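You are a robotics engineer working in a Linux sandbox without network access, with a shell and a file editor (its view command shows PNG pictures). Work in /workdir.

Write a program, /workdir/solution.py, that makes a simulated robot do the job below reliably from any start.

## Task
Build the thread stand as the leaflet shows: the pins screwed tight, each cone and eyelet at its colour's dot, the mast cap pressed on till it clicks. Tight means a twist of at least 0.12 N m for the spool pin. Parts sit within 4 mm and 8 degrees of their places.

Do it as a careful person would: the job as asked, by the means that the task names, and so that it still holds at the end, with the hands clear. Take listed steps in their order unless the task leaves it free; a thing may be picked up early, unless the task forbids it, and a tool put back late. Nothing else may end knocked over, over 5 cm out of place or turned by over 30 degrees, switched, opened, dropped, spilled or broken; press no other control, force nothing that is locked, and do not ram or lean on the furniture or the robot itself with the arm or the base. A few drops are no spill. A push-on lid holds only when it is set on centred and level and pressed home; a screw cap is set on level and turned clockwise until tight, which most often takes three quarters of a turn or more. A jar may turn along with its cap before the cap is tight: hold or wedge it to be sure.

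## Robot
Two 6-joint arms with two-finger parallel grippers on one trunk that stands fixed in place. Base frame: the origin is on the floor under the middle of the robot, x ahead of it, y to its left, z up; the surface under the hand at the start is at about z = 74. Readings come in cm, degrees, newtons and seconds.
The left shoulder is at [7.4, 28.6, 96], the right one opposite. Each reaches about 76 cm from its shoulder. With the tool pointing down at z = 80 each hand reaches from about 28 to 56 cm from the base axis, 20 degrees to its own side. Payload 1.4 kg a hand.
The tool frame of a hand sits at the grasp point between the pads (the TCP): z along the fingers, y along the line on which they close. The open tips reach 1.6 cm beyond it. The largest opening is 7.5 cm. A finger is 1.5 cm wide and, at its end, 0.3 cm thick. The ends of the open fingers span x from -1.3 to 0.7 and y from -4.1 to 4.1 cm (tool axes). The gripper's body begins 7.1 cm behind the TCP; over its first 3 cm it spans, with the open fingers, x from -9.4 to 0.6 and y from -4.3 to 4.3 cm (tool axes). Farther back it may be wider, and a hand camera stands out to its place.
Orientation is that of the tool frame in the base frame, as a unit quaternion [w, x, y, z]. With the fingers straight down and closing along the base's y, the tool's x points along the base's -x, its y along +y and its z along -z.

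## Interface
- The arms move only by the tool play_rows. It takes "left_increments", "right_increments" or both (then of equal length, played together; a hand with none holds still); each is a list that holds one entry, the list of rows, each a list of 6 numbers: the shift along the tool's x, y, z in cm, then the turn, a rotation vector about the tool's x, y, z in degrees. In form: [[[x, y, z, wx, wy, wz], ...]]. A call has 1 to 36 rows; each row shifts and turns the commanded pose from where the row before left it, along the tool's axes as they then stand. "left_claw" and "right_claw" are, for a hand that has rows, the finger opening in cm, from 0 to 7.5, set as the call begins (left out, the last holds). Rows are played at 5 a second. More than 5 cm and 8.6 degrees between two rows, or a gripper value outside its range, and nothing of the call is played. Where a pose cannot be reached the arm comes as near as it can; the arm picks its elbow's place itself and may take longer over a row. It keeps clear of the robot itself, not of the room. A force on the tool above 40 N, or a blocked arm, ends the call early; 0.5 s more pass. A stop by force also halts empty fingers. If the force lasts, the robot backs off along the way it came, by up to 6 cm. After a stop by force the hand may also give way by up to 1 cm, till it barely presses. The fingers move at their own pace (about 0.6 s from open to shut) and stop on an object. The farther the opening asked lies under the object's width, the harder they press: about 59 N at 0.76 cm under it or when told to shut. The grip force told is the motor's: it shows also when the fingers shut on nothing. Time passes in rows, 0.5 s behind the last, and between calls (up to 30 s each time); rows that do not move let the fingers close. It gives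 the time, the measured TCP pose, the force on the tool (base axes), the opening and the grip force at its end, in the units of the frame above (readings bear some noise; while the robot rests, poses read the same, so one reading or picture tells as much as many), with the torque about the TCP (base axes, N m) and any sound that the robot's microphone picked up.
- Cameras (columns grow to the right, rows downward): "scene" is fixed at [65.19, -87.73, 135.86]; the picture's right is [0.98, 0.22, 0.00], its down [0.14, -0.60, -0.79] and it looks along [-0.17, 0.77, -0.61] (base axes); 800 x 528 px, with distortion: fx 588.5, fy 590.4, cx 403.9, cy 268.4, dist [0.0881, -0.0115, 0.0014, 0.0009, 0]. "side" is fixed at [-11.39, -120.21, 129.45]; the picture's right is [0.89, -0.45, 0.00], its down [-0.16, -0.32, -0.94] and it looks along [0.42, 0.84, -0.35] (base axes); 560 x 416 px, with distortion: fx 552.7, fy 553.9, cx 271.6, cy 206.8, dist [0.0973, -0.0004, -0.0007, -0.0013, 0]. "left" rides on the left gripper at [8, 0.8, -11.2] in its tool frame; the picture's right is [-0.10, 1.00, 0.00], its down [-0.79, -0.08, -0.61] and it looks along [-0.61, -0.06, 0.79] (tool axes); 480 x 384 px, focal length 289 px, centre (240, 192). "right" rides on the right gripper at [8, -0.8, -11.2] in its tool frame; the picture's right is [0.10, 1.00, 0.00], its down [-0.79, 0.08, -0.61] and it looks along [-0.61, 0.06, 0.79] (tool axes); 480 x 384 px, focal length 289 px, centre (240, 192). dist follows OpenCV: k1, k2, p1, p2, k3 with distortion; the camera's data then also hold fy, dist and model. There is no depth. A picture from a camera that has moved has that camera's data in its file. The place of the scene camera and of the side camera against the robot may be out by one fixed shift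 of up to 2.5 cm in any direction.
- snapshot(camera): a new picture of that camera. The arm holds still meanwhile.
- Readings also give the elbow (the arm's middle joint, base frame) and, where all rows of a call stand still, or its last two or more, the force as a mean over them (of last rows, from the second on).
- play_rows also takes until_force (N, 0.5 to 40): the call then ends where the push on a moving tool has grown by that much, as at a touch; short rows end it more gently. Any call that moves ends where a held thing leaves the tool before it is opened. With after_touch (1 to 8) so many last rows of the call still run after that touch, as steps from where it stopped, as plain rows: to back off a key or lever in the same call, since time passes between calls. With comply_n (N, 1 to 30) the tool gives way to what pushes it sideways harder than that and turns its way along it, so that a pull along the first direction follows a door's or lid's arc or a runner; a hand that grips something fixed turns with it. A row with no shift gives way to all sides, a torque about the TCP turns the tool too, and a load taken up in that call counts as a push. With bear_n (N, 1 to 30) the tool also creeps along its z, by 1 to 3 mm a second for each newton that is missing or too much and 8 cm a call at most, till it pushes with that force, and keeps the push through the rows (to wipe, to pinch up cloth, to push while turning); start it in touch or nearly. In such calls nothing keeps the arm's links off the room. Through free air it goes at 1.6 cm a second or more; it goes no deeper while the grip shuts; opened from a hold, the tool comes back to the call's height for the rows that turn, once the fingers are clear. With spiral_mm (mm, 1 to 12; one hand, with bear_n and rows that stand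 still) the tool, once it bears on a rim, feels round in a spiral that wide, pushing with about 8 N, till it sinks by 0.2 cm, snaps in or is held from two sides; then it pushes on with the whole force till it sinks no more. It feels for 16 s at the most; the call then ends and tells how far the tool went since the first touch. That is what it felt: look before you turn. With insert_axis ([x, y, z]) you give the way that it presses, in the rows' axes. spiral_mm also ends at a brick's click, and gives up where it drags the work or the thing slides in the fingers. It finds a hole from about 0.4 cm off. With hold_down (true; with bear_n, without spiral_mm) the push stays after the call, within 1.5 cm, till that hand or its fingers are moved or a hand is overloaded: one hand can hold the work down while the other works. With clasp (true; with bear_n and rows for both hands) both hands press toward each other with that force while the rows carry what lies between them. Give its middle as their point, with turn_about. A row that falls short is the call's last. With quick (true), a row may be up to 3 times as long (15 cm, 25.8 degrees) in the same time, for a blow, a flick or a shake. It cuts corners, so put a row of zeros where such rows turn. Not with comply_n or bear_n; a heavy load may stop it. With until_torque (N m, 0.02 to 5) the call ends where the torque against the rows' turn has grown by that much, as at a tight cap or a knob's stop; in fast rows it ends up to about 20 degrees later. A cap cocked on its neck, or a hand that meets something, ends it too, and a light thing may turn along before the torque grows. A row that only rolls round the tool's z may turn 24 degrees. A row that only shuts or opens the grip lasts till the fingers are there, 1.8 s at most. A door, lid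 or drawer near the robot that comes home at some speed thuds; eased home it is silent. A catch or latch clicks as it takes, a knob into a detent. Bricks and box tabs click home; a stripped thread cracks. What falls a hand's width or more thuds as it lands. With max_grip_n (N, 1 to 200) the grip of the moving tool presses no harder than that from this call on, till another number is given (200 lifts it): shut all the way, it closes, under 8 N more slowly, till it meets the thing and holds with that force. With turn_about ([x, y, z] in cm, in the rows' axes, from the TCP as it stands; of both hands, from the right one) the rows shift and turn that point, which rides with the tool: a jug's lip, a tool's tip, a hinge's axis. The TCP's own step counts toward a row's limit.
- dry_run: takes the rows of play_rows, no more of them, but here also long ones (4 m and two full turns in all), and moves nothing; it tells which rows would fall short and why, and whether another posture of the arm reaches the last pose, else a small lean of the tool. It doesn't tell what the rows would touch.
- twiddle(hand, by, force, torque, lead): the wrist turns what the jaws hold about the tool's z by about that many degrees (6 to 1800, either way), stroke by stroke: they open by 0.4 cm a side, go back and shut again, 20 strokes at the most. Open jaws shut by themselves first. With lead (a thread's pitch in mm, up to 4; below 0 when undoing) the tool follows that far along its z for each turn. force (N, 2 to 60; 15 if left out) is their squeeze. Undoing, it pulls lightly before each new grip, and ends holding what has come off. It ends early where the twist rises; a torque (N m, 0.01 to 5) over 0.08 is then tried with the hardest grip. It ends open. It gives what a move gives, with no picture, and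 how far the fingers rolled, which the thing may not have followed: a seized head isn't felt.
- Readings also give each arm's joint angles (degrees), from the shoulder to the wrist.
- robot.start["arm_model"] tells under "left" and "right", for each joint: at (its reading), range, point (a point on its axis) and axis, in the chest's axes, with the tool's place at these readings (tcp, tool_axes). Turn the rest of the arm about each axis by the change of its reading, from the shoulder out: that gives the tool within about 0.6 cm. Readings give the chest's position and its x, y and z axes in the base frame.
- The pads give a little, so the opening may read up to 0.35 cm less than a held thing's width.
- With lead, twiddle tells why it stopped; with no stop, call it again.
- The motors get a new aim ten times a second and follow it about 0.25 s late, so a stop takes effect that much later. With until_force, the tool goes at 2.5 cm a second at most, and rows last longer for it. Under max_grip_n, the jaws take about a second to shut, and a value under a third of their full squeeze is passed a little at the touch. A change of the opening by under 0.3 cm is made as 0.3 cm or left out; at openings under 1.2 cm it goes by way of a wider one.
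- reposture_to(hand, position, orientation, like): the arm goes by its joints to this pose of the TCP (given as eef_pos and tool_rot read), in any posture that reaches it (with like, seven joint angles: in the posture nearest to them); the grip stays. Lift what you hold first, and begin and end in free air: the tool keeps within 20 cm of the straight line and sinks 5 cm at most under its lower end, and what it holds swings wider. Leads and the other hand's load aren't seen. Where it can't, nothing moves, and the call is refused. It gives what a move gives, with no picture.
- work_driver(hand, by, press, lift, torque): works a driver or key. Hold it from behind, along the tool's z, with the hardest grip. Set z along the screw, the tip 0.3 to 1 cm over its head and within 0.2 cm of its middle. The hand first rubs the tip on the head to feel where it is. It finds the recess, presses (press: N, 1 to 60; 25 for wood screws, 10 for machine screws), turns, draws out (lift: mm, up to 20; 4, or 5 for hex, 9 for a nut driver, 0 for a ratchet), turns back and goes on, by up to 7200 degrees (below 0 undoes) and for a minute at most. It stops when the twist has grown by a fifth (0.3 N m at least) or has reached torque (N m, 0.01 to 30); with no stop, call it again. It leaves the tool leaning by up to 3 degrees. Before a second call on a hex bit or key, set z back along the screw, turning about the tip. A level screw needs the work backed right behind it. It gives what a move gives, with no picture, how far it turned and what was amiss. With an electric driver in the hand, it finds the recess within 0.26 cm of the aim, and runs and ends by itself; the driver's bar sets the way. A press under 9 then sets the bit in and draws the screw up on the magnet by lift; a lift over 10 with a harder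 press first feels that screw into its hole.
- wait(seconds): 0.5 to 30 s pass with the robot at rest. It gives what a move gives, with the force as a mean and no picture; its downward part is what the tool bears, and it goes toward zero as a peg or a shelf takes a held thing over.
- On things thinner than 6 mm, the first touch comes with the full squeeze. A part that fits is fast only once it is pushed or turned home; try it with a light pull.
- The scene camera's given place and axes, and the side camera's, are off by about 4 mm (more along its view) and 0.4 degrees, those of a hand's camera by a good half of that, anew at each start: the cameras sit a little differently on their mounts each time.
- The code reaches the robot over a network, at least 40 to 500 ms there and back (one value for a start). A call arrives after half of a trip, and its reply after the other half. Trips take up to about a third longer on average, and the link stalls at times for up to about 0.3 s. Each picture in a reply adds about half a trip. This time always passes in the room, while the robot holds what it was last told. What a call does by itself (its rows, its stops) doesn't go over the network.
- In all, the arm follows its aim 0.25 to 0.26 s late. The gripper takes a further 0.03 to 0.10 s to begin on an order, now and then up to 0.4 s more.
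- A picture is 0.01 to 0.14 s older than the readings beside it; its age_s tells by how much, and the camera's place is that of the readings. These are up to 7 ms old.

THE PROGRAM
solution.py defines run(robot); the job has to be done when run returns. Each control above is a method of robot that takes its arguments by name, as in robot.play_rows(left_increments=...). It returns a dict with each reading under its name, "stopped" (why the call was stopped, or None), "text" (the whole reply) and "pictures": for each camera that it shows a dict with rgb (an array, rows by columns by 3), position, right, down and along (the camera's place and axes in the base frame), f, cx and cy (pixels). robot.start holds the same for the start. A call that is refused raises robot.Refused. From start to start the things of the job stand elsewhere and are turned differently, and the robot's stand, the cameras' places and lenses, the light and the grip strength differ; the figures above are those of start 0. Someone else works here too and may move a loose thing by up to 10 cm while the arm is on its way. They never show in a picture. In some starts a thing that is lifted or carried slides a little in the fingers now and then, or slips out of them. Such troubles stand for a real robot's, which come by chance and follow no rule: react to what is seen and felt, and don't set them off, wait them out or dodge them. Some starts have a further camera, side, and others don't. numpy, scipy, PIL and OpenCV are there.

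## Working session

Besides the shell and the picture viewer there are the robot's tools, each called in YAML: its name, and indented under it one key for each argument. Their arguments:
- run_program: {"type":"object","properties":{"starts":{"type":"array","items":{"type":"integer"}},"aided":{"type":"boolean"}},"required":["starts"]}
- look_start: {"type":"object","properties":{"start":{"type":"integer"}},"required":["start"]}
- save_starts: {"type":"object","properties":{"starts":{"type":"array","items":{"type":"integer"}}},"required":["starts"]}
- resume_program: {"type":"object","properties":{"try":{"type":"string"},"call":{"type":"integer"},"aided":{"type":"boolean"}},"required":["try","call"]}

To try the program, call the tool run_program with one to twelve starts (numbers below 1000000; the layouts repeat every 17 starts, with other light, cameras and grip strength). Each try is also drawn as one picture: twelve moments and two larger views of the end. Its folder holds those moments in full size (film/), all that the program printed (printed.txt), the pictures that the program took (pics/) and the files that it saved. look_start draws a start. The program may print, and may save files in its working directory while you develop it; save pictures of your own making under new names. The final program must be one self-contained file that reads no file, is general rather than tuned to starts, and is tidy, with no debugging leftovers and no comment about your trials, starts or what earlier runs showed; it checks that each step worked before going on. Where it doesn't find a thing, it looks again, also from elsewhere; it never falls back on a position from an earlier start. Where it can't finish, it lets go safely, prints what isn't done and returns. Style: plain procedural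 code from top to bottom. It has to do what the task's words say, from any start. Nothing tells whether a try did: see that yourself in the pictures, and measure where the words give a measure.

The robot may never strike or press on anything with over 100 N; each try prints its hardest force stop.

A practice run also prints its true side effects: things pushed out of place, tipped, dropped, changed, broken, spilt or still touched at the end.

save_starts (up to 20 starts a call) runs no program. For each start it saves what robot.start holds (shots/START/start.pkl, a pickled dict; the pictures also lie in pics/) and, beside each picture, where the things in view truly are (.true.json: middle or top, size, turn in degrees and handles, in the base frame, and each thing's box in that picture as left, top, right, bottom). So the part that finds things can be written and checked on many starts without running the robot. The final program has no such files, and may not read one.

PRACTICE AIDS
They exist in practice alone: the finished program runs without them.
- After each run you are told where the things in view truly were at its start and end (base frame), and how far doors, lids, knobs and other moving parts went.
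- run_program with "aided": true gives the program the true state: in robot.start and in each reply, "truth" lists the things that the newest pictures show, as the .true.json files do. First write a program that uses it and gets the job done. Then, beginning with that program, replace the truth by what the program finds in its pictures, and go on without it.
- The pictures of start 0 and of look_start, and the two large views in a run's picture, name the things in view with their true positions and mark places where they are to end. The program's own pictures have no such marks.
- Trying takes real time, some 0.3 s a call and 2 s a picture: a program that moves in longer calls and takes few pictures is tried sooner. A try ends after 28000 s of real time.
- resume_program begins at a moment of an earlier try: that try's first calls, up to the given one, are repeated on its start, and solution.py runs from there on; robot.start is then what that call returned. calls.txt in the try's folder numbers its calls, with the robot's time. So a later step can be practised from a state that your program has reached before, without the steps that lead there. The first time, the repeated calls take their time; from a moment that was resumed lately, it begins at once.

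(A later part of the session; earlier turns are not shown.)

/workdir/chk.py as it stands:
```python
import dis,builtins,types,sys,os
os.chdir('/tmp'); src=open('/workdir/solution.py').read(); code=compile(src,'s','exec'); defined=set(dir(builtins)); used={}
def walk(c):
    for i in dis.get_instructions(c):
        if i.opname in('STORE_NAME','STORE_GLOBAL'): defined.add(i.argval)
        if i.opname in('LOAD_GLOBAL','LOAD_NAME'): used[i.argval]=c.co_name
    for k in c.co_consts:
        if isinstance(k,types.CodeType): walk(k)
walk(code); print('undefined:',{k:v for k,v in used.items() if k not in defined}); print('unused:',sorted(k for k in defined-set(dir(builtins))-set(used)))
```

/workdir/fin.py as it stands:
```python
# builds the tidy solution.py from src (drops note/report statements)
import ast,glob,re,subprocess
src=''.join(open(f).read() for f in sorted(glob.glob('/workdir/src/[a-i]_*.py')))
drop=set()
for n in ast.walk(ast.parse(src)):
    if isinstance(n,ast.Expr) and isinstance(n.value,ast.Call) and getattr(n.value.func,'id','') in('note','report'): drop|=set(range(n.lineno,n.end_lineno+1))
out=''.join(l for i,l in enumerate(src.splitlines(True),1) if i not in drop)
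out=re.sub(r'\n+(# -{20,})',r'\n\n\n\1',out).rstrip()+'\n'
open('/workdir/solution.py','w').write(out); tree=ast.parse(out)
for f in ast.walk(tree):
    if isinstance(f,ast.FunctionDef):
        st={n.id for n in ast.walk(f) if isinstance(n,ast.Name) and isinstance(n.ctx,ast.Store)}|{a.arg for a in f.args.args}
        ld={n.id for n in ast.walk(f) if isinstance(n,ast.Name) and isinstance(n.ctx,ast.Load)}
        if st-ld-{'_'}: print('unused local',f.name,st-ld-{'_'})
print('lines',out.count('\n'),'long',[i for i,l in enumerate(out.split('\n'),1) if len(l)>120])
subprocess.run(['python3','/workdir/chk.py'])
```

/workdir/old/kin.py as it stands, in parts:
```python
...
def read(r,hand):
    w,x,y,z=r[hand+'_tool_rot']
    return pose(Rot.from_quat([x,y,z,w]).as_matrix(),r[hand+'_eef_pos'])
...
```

```bash
cd /workdir && cp -r src old/src12 && python3 fin.py | head && python3 smoke.py 036_start50 42 2>&1 | tail -3 | cut -c1-150; grep -n -i "note(\|report(\|pickle\|open(\|truth\|debug\|TODO\|start [0-9]\|print(" solution.py | head; grep -n "#" solution.py | grep -v "# -----" | cut -c1-170 | head -30; sed -n 1,32p solution.py
```

```text
undefined: {}
unused: ['run']
lines 2085 long []
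smoke ok 72

2063:                print('Held up:', trouble)
2079:            print('Held up:', trouble)
2085:    print('Not done: ' + ', '.join(left) if left else 'The thread stand is built.')
12:# Lengths are in cm, angles in degrees, poses are 4 x 4 matrices in the robot's base frame.
16:state = {}                      # the robot, its last reply, its calibration and the parts' places
77:# The readings' errors: six joint offsets, shift and lean of the arm's foot, sag and play of
78:# the wrist, the camera's shift and turn on its mount, and the sag of the shoulder.
656:    corners[..., 2] = np.minimum(corners[..., 2], .5)          # the very tips may touch the table
678:# The tilts at which a part can rest, and the turns about its axis that leave it the same.
687:# The mast's pieces are best held so that the hand's camera sees their foot: not beyond a steepest tilt.
715:# Where on the base the parts belong, in the leaflet's order.
718:# For each kind: the height over its seat at which it meets its partner, from which it is lined up,
719:# and at which to feel whether it goes on.
723:SLIDES_FROM = dict(holder=4.5, cone=3.1)        # from here on these find their seats by their own weight
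730:# Places along, across and over a lying pin's axis: on its rod, tip and nut, then beside, ahead of and behind it.
1048:# Balls round the hand that must keep off the robot's body: the middle in the tool's frame,
1049:# the radius for the pose as read, by which the robot guards itself, and the radius for the true pose.
1169:        away = len(path) // 2 * (claw == 0 and width(hand) > .5)          # fingers shut only when well away
1267:            plate = .6 * (points[:, 2:] < TABLE + 1.7) * (n == 0)          # the very tips may touch the base's plate
1501:    if kind == 'pin' and off_plate(points_of([part])).min() < 4:          # a nut doesn't show against the plate
1694:            bent = postures[:, 2] > min(41, postures[cost < 7, 2].max(initial=0) - 12)    # a straight arm is too stiff
1730:    if (here(hand) - low)[2, 3] + .045 * state['reply'][hand + '_wrist_force'][2] < .38:    # it pulls back
1745:        return axis + max(.55 - part['turned'] / 3600, 0) * Z           # the thread's pitch is a millimetre
1794:# Aims round the place that the picture shows: along the camera's view, in which it tells least, across, and turned.
1974:    disc = cv2.getStructuringElement(cv2.MORPH_ELLIPSE, (17, 17))          # bridges the edges of shadows
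"""Builds the thread stand as the leaflet shows.

The hand cameras first calibrate both arms on the stand's base and map the loose parts. Then each
part is fetched, measured in the hand, lined up by sight, fitted by feel and checked in a picture.
"""
import cv2
import numpy as np
from scipy.optimize import least_squares, linear_sum_assignment
from scipy.spatial import cKDTree
from scipy.spatial.transform import Rotation

# Lengths are in cm, angles in degrees, poses are 4 x 4 matrices in the robot's base frame.
X, Y, Z = np.eye(3)
SIDE = {'left': 1, 'right': -1}
TABLE = 74.0
state = {}                      # the robot, its last reply, its calibration and the parts' places


# ---------------------------------------------------------------- poses

inv = np.linalg.inv


def rot(axis, degrees):
    x, y, z = axis
    K = np.array([[0, -z, y], [z, 0, -x], [-y, x, 0]])
    angle = np.radians(degrees)[..., None, None]
    return np.eye(3) + np.sin(angle) * K + (1 - np.cos(angle)) * (K @ K)


def pose(p=(0, 0, 0), R=np.eye(3)):
    T = np.zeros(max(np.shape(p)[:-1], R.shape[:-2]) + (4, 4))
```

```bash
cd /workdir && wc -l solution.py && python3 -c "import ast;ast.parse(open('solution.py').read())" && grep -n "inject\|open(" solution.py | head
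```

```text
2085 solution.py
```

run_program:
  starts: [160,161,162,163,164,165,166,167]

```text
start 160: the program ran to its end; ended at 3462 s after 1996 calls; force stops 0; side effects: none; picture: runs/057_start160/film.png
truly, at the start (base frame, cm): thread stand base middle [47.7, -8.0, 76.2], turned -94.0 degrees; cone holder middle [56.4, 23.2, 76.2], turned -176.0 degrees; thread cone middle [60.0, -47.0, 79.5], turned 135.0 degrees; cone holder middle [30.7, 24.5, 76.2], turned -80.0 degrees; thread cone middle [41.2, -44.5, 79.5], turned -11.0 degrees; cone holder middle [51.7, 36.3, 76.2], turned 179.0 degrees; thread cone middle [53.9, -36.0, 79.5], turned 13.0 degrees; cone holder middle [61.7, -11.5, 76.2], turned -70.0 degrees; thread cone middle [45.4, -31.2, 79.5], turned -75.0 degrees; mast tube middle [29.8, -38.3, 81.0], turned -66.0 degrees; mast extension middle [32.4, -44.2, 81.1], turned -66.0 degrees; thread guide middle [30.1, -12.0, 74.7], turned -124.0 degrees; spool pin middle [33.3, 5.7, 74.7], turned -40.0 degrees; spool pin middle [27.6, 14.5, 74.7], turned 40.0 degrees; spool pin middle [37.2, 13.6, 74.7], turned 2.0 degrees; spool pin middle [33.1, 35.1, 74.7], turned 25.0 degrees
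truly, at the end (base frame, cm): thread stand base middle [47.6, -8.0, 76.2], turned -94.0 degrees; cone holder middle [47.1, -3.9, 79.2], turned 164.0 degrees; thread cone middle [47.7, 4.1, 82.8], turned -154.0 degrees; cone holder middle [46.5, -11.8, 79.2], turned -115.0 degrees; thread cone middle [47.2, -3.9, 82.8], turned 16.0 degrees; cone holder middle [47.8, 4.0, 79.2], turned 146.0 degrees; thread cone middle [46.6, -11.8, 82.8], turned 41.0 degrees; cone holder middle [46.0, -19.9, 79.2], turned -88.0 degrees; thread cone middle [46.0, -19.8, 82.8], turned -64.0 degrees; mast tube middle [52.0, -8.3, 81.8], turned 86.0 degrees; mast extension middle [52.0, -8.3, 92.0], turned 85.0 degrees; thread guide middle [36.6, -7.5, 74.7], turned -103.0 degrees; spool pin middle [47.7, 4.1, 79.6], turned -41.0 degrees; spool pin middle [46.5, -11.9, 79.6], turned 110.0 degrees; spool pin middle [45.9, -19.9, 79.6], turned 135.0 degrees; spool pin middle [47.1, -3.9, 79.6], turned 135.0 degrees
Held up: the guide could not be picked up
Held up: the guide can't be found
Held up: the guide could not be picked up
Not done: 1 x guide, 1 x cap

start 161: the program ran to its end; ended at 1790 s after 1053 calls; force stops 0; side effects: none; picture: runs/057_start161/film.png
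truly, at the start (base frame, cm): thread stand base middle [54.1, -18.2, 76.2], turned 76.0 degrees; cone holder middle [38.6, 5.1, 76.2], turned 75.0 degrees; thread cone middle [74.9, -45.0, 79.5], turned -2.0 degrees; cone holder middle [72.7, 11.2, 76.2], turned 140.0 degrees; thread cone middle [61.0, -51.0, 79.5], turned 125.0 degrees; cone holder middle [44.3, 32.9, 76.2], turned -126.0 degrees; thread cone middle [60.2, -41.4, 79.5], turned 94.0 degrees; cone holder middle [62.2, 6.1, 76.2], turned -135.0 degrees; thread cone middle [47.6, -47.8, 79.5], turned -126.0 degrees; mast tube middle [35.1, -43.3, 81.0], turned -97.0 degrees; mast extension middle [34.3, -49.6, 81.1], turned -97.0 degrees; thread guide middle [34.9, -14.0, 74.7], turned -94.0 degrees; spool pin middle [48.4, 4.2, 74.7], turned -24.0 degrees; spool pin middle [46.5, 18.6, 74.7], turned -88.0 degrees; spool pin middle [37.2, 17.1, 74.7], turned -168.0 degrees; spool pin middle [30.8, 29.9, 74.7], turned -146.0 degrees
truly, at the end (base frame, cm): thread stand base middle [53.9, -18.1, 76.2], turned 76.0 degrees; cone holder middle [51.7, -29.9, 79.2], turned 28.0 degrees; thread cone middle [51.8, -30.0, 82.8], turned 14.0 degrees; cone holder middle [57.7, -6.7, 79.2], turned 98.0 degrees; thread cone middle [53.8, -22.3, 82.8], turned 172.0 degrees; cone holder middle [53.8, -22.2, 79.2], turned 160.0 degrees; thread cone middle [55.9, -14.4, 82.8], turned 123.0 degrees; cone holder middle [55.8, -14.4, 79.2], turned -147.0 degrees; thread cone middle [57.7, -6.6, 82.8], turned -82.0 degrees; mast tube middle [49.7, -17.0, 81.8], turned 76.0 degrees; mast extension middle [49.7, -17.0, 92.0], turned 75.0 degrees; thread guide middle [50.1, -17.1, 96.8], turned 76.0 degrees; spool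 pin middle [51.7, -29.9, 79.6], turned 92.0 degrees; spool pin middle [55.7, -14.5, 79.6], turned 123.0 degrees; spool pin middle [57.7, -6.7, 79.6], turned -127.0 degrees; spool pin middle [53.7, -22.2, 79.6], turned 114.0 degrees
The thread stand is built.

start 162: the program ran to its end; ended at 1973 s after 983 calls; force stops 0; side effects: none; picture: runs/057_start162/film.png
truly, at the start (base frame, cm): thread stand base middle [53.0, -11.0, 76.2], turned -90.0 degrees; cone holder middle [30.7, -3.6, 76.2], turned -6.0 degrees; thread cone middle [59.0, -52.0, 79.5], turned -131.0 degrees; cone holder middle [71.7, 23.8, 76.2], turned -63.0 degrees; thread cone middle [42.7, -52.2, 79.5], turned -130.0 degrees; cone holder middle [59.0, 12.1, 76.2], turned 43.0 degrees; thread cone middle [66.9, -35.8, 79.5], turned 83.0 degrees; cone holder middle [40.9, 35.1, 76.2], turned -129.0 degrees; thread cone middle [51.1, -39.2, 79.5], turned -96.0 degrees; mast tube middle [36.4, -36.0, 81.0], turned -89.0 degrees; mast extension middle [36.4, -42.4, 81.1], turned -89.0 degrees; thread guide middle [37.6, -11.0, 74.7], turned -90.0 degrees; spool pin middle [42.1, -4.1, 74.7], turned -88.0 degrees; spool pin middle [44.7, 12.9, 74.7], turned 89.0 degrees; spool pin middle [33.6, 9.0, 74.7], turned -132.0 degrees; spool pin middle [52.8, 19.1, 74.7], turned -173.0 degrees
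truly, at the end (base frame, cm): thread stand base middle [52.9, -11.0, 76.2], turned -90.0 degrees; cone holder middle [52.0, 1.0, 79.2], turned 10.0 degrees; thread cone middle [52.0, 1.1, 82.8], turned -103.0 degrees; cone holder middle [52.2, -23.0, 79.2], turned -125.0 degrees; thread cone middle [52.2, -7.0, 82.8], turned -70.0 degrees; cone holder middle [52.2, -15.0, 79.2], turned 13.0 degrees; thread cone middle [52.1, -15.0, 82.8], turned 99.0 degrees; cone holder middle [52.1, -7.0, 79.2], turned 170.0 degrees; thread cone middle [52.3, -23.0, 82.8], turned -50.0 degrees; mast tube middle [57.3, -11.0, 81.8], turned -90.0 degrees; mast extension middle [57.3, -11.0, 92.0], turned -90.0 degrees; thread guide middle [56.9, -11.0, 96.8], turned -89.0 degrees; spool pin middle [52.1, -23.0, 79.6], turned 174.0 degrees; spool pin middle [52.0, 1.0, 79.6], turned 170.0 degrees; spool pin middle [52.1, -7.0, 79.6], turned 103.0 degrees; spool pin middle [52.1, -15.0, 79.6], turned 20.0 degrees
The thread stand is built.

start 163: the program ran to its end; ended at 1739 s after 998 calls; force stops 0; side effects: none; picture: runs/057_start163/film.png
truly, at the start (base frame, cm): thread stand base middle [51.7, -10.0, 76.2], turned -96.0 degrees; cone holder middle [49.6, 25.3, 76.2], turned -66.0 degrees; thread cone middle [58.1, -45.0, 79.5], turned -51.0 degrees; cone holder middle [69.7, 6.2, 76.2], turned -48.0 degrees; thread cone middle [48.4, -60.4, 79.5], turned -66.0 degrees; cone holder middle [37.2, 5.0, 76.2], turned 135.0 degrees; thread cone middle [54.7, -32.5, 79.5], turned -69.0 degrees; cone holder middle [65.0, 30.2, 76.2], turned -109.0 degrees; thread cone middle [47.1, -42.4, 79.5], turned 111.0 degrees; mast tube middle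 [29.9, -41.2, 81.0], turned -66.0 degrees; mast extension middle [32.5, -47.1, 81.1], turned -66.0 degrees; thread guide middle [26.1, -4.1, 74.7], turned 88.0 degrees; spool pin middle [36.6, -7.7, 74.7], turned 35.0 degrees; spool pin middle [32.2, 14.7, 74.7], turned 148.0 degrees; spool pin middle [30.3, 19.3, 74.7], turned -147.0 degrees; spool pin middle [33.9, 26.7, 74.7], turned 15.0 degrees
truly, at the end (base frame, cm): thread stand base middle [51.6, -10.0, 76.2], turned -96.0 degrees; cone holder middle [52.0, 2.0, 79.2], turned -100.0 degrees; thread cone middle [51.9, 2.0, 82.8], turned -26.0 degrees; cone holder middle [49.6, -21.9, 79.2], turned -143.0 degrees; thread cone middle [51.3, -5.9, 82.8], turned -28.0 degrees; cone holder middle [51.2, -5.9, 79.2], turned 114.0 degrees; thread cone middle [50.5, -13.9, 82.8], turned -45.0 degrees; cone holder middle [50.4, -13.9, 79.2], turned -146.0 degrees; thread cone middle [49.7, -21.9, 82.8], turned 138.0 degrees; mast tube middle [55.9, -10.5, 81.8], turned -96.0 degrees; mast extension middle [55.9, -10.5, 92.0], turned 83.0 degrees; thread guide middle [55.5, -10.4, 96.8], turned -96.0 degrees; spool pin middle [52.0, 2.0, 79.6], turned -116.0 degrees; spool pin middle [50.4, -13.9, 79.6], turned 109.0 degrees; spool pin middle [49.5, -21.8, 79.6], turned 136.0 degrees; spool pin middle [51.2, -5.9, 79.6], turned 121.0 degrees
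The thread stand is built.

start 164: the program ran to its end; ended at 2186 s after 1130 calls; force stops 0; side effects: none; picture: runs/057_start164/film.png
truly, at the start (base frame, cm): thread stand base middle [53.3, -10.9, 76.2], turned -87.0 degrees; cone holder middle [70.1, 17.5, 76.2], turned 62.0 degrees; thread cone middle [57.6, -56.9, 79.5], turned -165.0 degrees; cone holder middle [41.5, 28.9, 76.2], turned -85.0 degrees; thread cone middle [47.3, -53.8, 79.5], turned -23.0 degrees; cone holder middle [63.7, 29.0, 76.2], turned -138.0 degrees; thread cone middle [52.3, -35.4, 79.5], turned 103.0 degrees; cone holder middle [28.5, 38.8, 76.2], turned 62.0 degrees; thread cone middle [43.7, -36.7, 79.5], turned -66.0 degrees; mast tube middle [29.1, -42.8, 81.0], turned -65.0 degrees; mast extension middle [31.8, -48.6, 81.1], turned -65.0 degrees; thread guide middle [25.4, -15.0, 74.7], turned 99.0 degrees; spool pin middle [35.9, -3.1, 74.7], turned 161.0 degrees; spool pin middle [43.9, 13.1, 74.7], turned 54.0 degrees; spool pin middle [32.5, 17.7, 74.7], turned 100.0 degrees; spool pin middle [29.3, 27.4, 74.7], turned -174.0 degrees
truly, at the end (base frame, cm): thread stand base middle [53.0, -10.9, 76.2], turned -86.0 degrees; cone holder middle [53.1, -23.0, 79.2], turned 6.0 degrees; thread cone middle [51.4, 0.9, 82.8], turned 177.0 degrees; cone holder middle [51.3, 0.9, 79.2], turned -180.0 degrees; thread cone middle [52.0, -7.1, 82.8], turned -3.0 degrees; cone holder middle [51.9, -7.0, 79.2], turned 122.0 degrees; thread cone middle [52.6, -15.0, 82.8], turned 123.0 degrees; cone holder middle [52.5, -14.9, 79.2], turned -56.0 degrees; thread cone middle [53.1, -23.1, 82.8], turned -48.0 degrees; mast tube middle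 [57.3, -10.6, 81.8], turned -86.0 degrees; mast extension middle [57.3, -10.6, 92.0], turned -86.0 degrees; thread guide middle [57.0, -10.6, 96.8], turned -86.0 degrees; spool pin middle [51.3, 1.0, 79.6], turned -120.0 degrees; spool pin middle [51.9, -7.0, 79.6], turned 120.0 degrees; spool pin middle [52.5, -15.0, 79.6], turned 36.0 degrees; spool pin middle [53.0, -22.9, 79.6], turned 99.0 degrees
The thread stand is built.

start 165: the program ran to its end; ended at 1844 s after 1041 calls; force stops 0; side effects: none; picture: runs/057_start165/film.png
truly, at the start (base frame, cm): thread stand base middle [52.8, -10.1, 76.2], turned -155.0 degrees; cone holder middle [32.1, 39.4, 76.2], turned -165.0 degrees; thread cone middle [58.3, -43.4, 79.5], turned -132.0 degrees; cone holder middle [44.8, 36.1, 76.2], turned -12.0 degrees; thread cone middle [45.2, -42.4, 79.5], turned -31.0 degrees; cone holder middle [55.5, 13.7, 76.2], turned 3.0 degrees; thread cone middle [65.7, -29.0, 79.5], turned 130.0 degrees; cone holder middle [67.9, 13.3, 76.2], turned 52.0 degrees; thread cone middle [44.2, -29.7, 79.5], turned -110.0 degrees; mast tube middle [33.0, -36.1, 81.0], turned -88.0 degrees; mast extension middle [33.2, -42.5, 81.1], turned -88.0 degrees; thread guide middle [29.6, 0.2, 74.7], turned 85.0 degrees; spool pin middle [38.9, 13.5, 74.7], turned -107.0 degrees; spool pin middle [32.5, 22.2, 74.7], turned 65.0 degrees; spool pin middle [50.9, 25.2, 74.7], turned 132.0 degrees; spool pin middle [28.9, 27.4, 74.7], turned -85.0 degrees
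truly, at the end (base frame, cm): thread stand base middle [48.2, -12.2, 76.2], turned -155.0 degrees; cone holder middle [44.3, -13.2, 79.2], turned 100.0 degrees; thread cone middle [58.8, -6.5, 82.8], turned -108.0 degrees; cone holder middle [51.6, -9.8, 79.2], turned -64.0 degrees; thread cone middle [51.6, -9.8, 82.8], turned 10.0 degrees; cone holder middle [58.8, -6.5, 79.2], turned -14.0 degrees; thread cone middle [44.4, -13.2, 82.8], turned 156.0 degrees; cone holder middle [37.1, -16.5, 79.2], turned 18.0 degrees; thread cone middle [37.1, -16.5, 82.8], turned -84.0 degrees; mast tube middle [50.1, -16.2, 81.8], turned 25.0 degrees; mast extension middle [50.1, -16.2, 92.0], turned 25.0 degrees; thread guide middle [50.0, -15.8, 96.8], turned -155.0 degrees; spool pin middle [58.8, -6.4, 79.6], turned 174.0 degrees; spool pin middle [51.5, -9.8, 79.6], turned 114.0 degrees; spool pin middle [44.3, -13.2, 79.6], turned 39.0 degrees; spool pin middle [37.0, -16.6, 79.6], turned 109.0 degrees
The thread stand is built.

start 166: the program ran to its end; ended at 1663 s after 863 calls; force stops 0; side effects: none; picture: runs/057_start166/film.png
truly, at the start (base frame, cm): thread stand base middle [53.0, -11.9, 76.2], turned -89.0 degrees; cone holder middle [66.9, -14.0, 76.2], turned 19.0 degrees; thread cone middle [57.0, -49.6, 79.5], turned 40.0 degrees; cone holder middle [65.2, 16.8, 76.2], turned -133.0 degrees; thread cone middle [56.8, -60.0, 79.5], turned -4.0 degrees; cone holder middle [36.5, 37.2, 76.2], turned -162.0 degrees; thread cone middle [65.3, -34.3, 79.5], turned 148.0 degrees; cone holder middle [51.7, 13.5, 76.2], turned -135.0 degrees; thread cone middle [49.9, -40.0, 79.5], turned 76.0 degrees; mast tube middle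 [36.5, -37.8, 81.0], turned -73.0 degrees; mast extension middle [38.4, -43.9, 81.1], turned -73.0 degrees; thread guide middle [39.1, -14.3, 74.7], turned 82.0 degrees; spool pin middle [35.3, 3.2, 74.7], turned -175.0 degrees; spool pin middle [36.4, 11.0, 74.7], turned -174.0 degrees; spool pin middle [40.4, 19.7, 74.7], turned -136.0 degrees; spool pin middle [55.8, 27.5, 74.7], turned -77.0 degrees
truly, at the end (base frame, cm): thread stand base middle [52.7, -11.9, 76.2], turned -88.0 degrees; cone holder middle [72.3, -12.4, 76.2], turned 18.0 degrees; thread cone middle [57.0, -49.6, 79.5], turned 40.0 degrees; cone holder middle [52.1, -16.0, 79.2], turned -162.0 degrees; thread cone middle [56.8, -60.0, 79.5], turned -4.0 degrees; cone holder middle [51.6, 0.1, 79.2], turned 153.0 degrees; thread cone middle [53.0, 13.2, 79.5], turned -169.0 degrees; cone holder middle [51.9, -7.9, 79.2], turned -163.0 degrees; thread cone middle [48.8, -46.0, 79.5], turned 60.0 degrees; mast tube middle [36.5, -37.8, 81.0], turned -73.0 degrees; mast extension middle [38.4, -43.9, 81.1], turned -73.0 degrees; thread guide middle [40.1, 4.3, 74.7], turned 75.0 degrees; spool pin middle [51.8, -7.9, 79.6], turned 82.0 degrees; spool pin middle [52.1, -15.9, 79.6], turned -165.0 degrees; spool pin middle [51.6, 0.1, 79.6], turned 176.0 degrees; spool pin middle [52.3, -23.9, 79.6], turned 111.0 degrees
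Held up: there is no room to work
Held up: there is no room to work
Held up: there is no room to work
Not done: 1 x holder, 4 x cone, 1 x tube, 1 x extension, 1 x guide, 1 x cap

start 167: the program ran to its end; ended at 1866 s after 1063 calls; force stops 0; side effects: none; picture: runs/057_start167/film.png
truly, at the start (base frame, cm): thread stand base middle [54.0, -11.6, 76.2], turned 87.0 degrees; cone holder middle [30.9, 28.4, 76.2], turned -106.0 degrees; thread cone middle [65.5, -42.3, 79.5], turned -49.0 degrees; cone holder middle [48.5, 25.2, 76.2], turned -176.0 degrees; thread cone middle [58.2, -52.5, 79.5], turned 3.0 degrees; cone holder middle [64.0, 18.8, 76.2], turned -139.0 degrees; thread cone middle [54.7, -39.6, 79.5], turned 140.0 degrees; cone holder middle [39.1, 16.4, 76.2], turned 46.0 degrees; thread cone middle [40.4, -38.3, 79.5], turned 92.0 degrees; mast tube middle [39.5, -50.0, 81.0], turned -96.0 degrees; mast extension middle [38.8, -56.4, 81.1], turned -96.0 degrees; thread guide middle [35.2, -19.2, 74.7], turned -97.0 degrees; spool pin middle [41.3, 2.4, 74.7], turned -35.0 degrees; spool pin middle [29.1, 0.1, 74.7], turned -159.0 degrees; spool pin middle [29.8, 15.9, 74.7], turned -66.0 degrees; spool pin middle [54.4, 15.9, 74.7], turned -68.0 degrees
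truly, at the end (base frame, cm): thread stand base middle [53.8, -11.7, 76.2], turned 87.0 degrees; cone holder middle [54.4, -15.7, 79.2], turned -159.0 degrees; thread cone middle [54.1, -23.6, 82.8], turned -25.0 degrees; cone holder middle [54.9, -7.7, 79.2], turned 149.0 degrees; thread cone middle [54.5, -15.6, 82.8], turned 46.0 degrees; cone holder middle [55.4, 0.3, 79.2], turned -158.0 degrees; thread cone middle [55.0, -7.6, 82.8], turned 165.0 degrees; cone holder middle [54.0, -23.7, 79.2], turned 13.0 degrees; thread cone middle [55.5, 0.4, 82.8], turned 138.0 degrees; mast tube middle [49.4, -11.4, 81.8], turned 87.0 degrees; mast extension middle [49.4, -11.4, 92.0], turned 86.0 degrees; thread guide middle [49.9, -11.4, 96.8], turned 86.0 degrees; spool pin middle [54.4, -15.7, 79.6], turned -165.0 degrees; spool pin middle [53.9, -23.7, 79.6], turned 95.0 degrees; spool pin middle [55.4, 0.3, 79.6], turned -161.0 degrees; spool pin middle [54.9, -7.7, 79.6], turned 151.0 degrees
The thread stand is built.
```

```bash
cd /workdir && ls runs/057_start160 && ls runs/057_start160/pics | wc -l && tail -5 runs/057_start160/calls.txt | cut -c1-200 && wc -l src/[a-i]_*.py && df -h . | tail -1
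```

```text
calls.txt
film
film.png
pics
printed.txt
solution.py
1068
1992 3451.1 s play_rows
1993 3451.3 s snapshot
1994 3456.7 s play_rows
1995 3456.8 s snapshot
1996 3461.8 s play_rows
   188 src/a_kin.py
    76 src/b_move.py
   238 src/c_vis.py
   108 src/d_cal.py
   113 src/e_parts.py
   320 src/f_find.py
   232 src/g_plan.py
   703 src/h_do.py
   135 src/i_job.py
  2113 total
/dev/vda        252G  4.5G   77G   6% /
```

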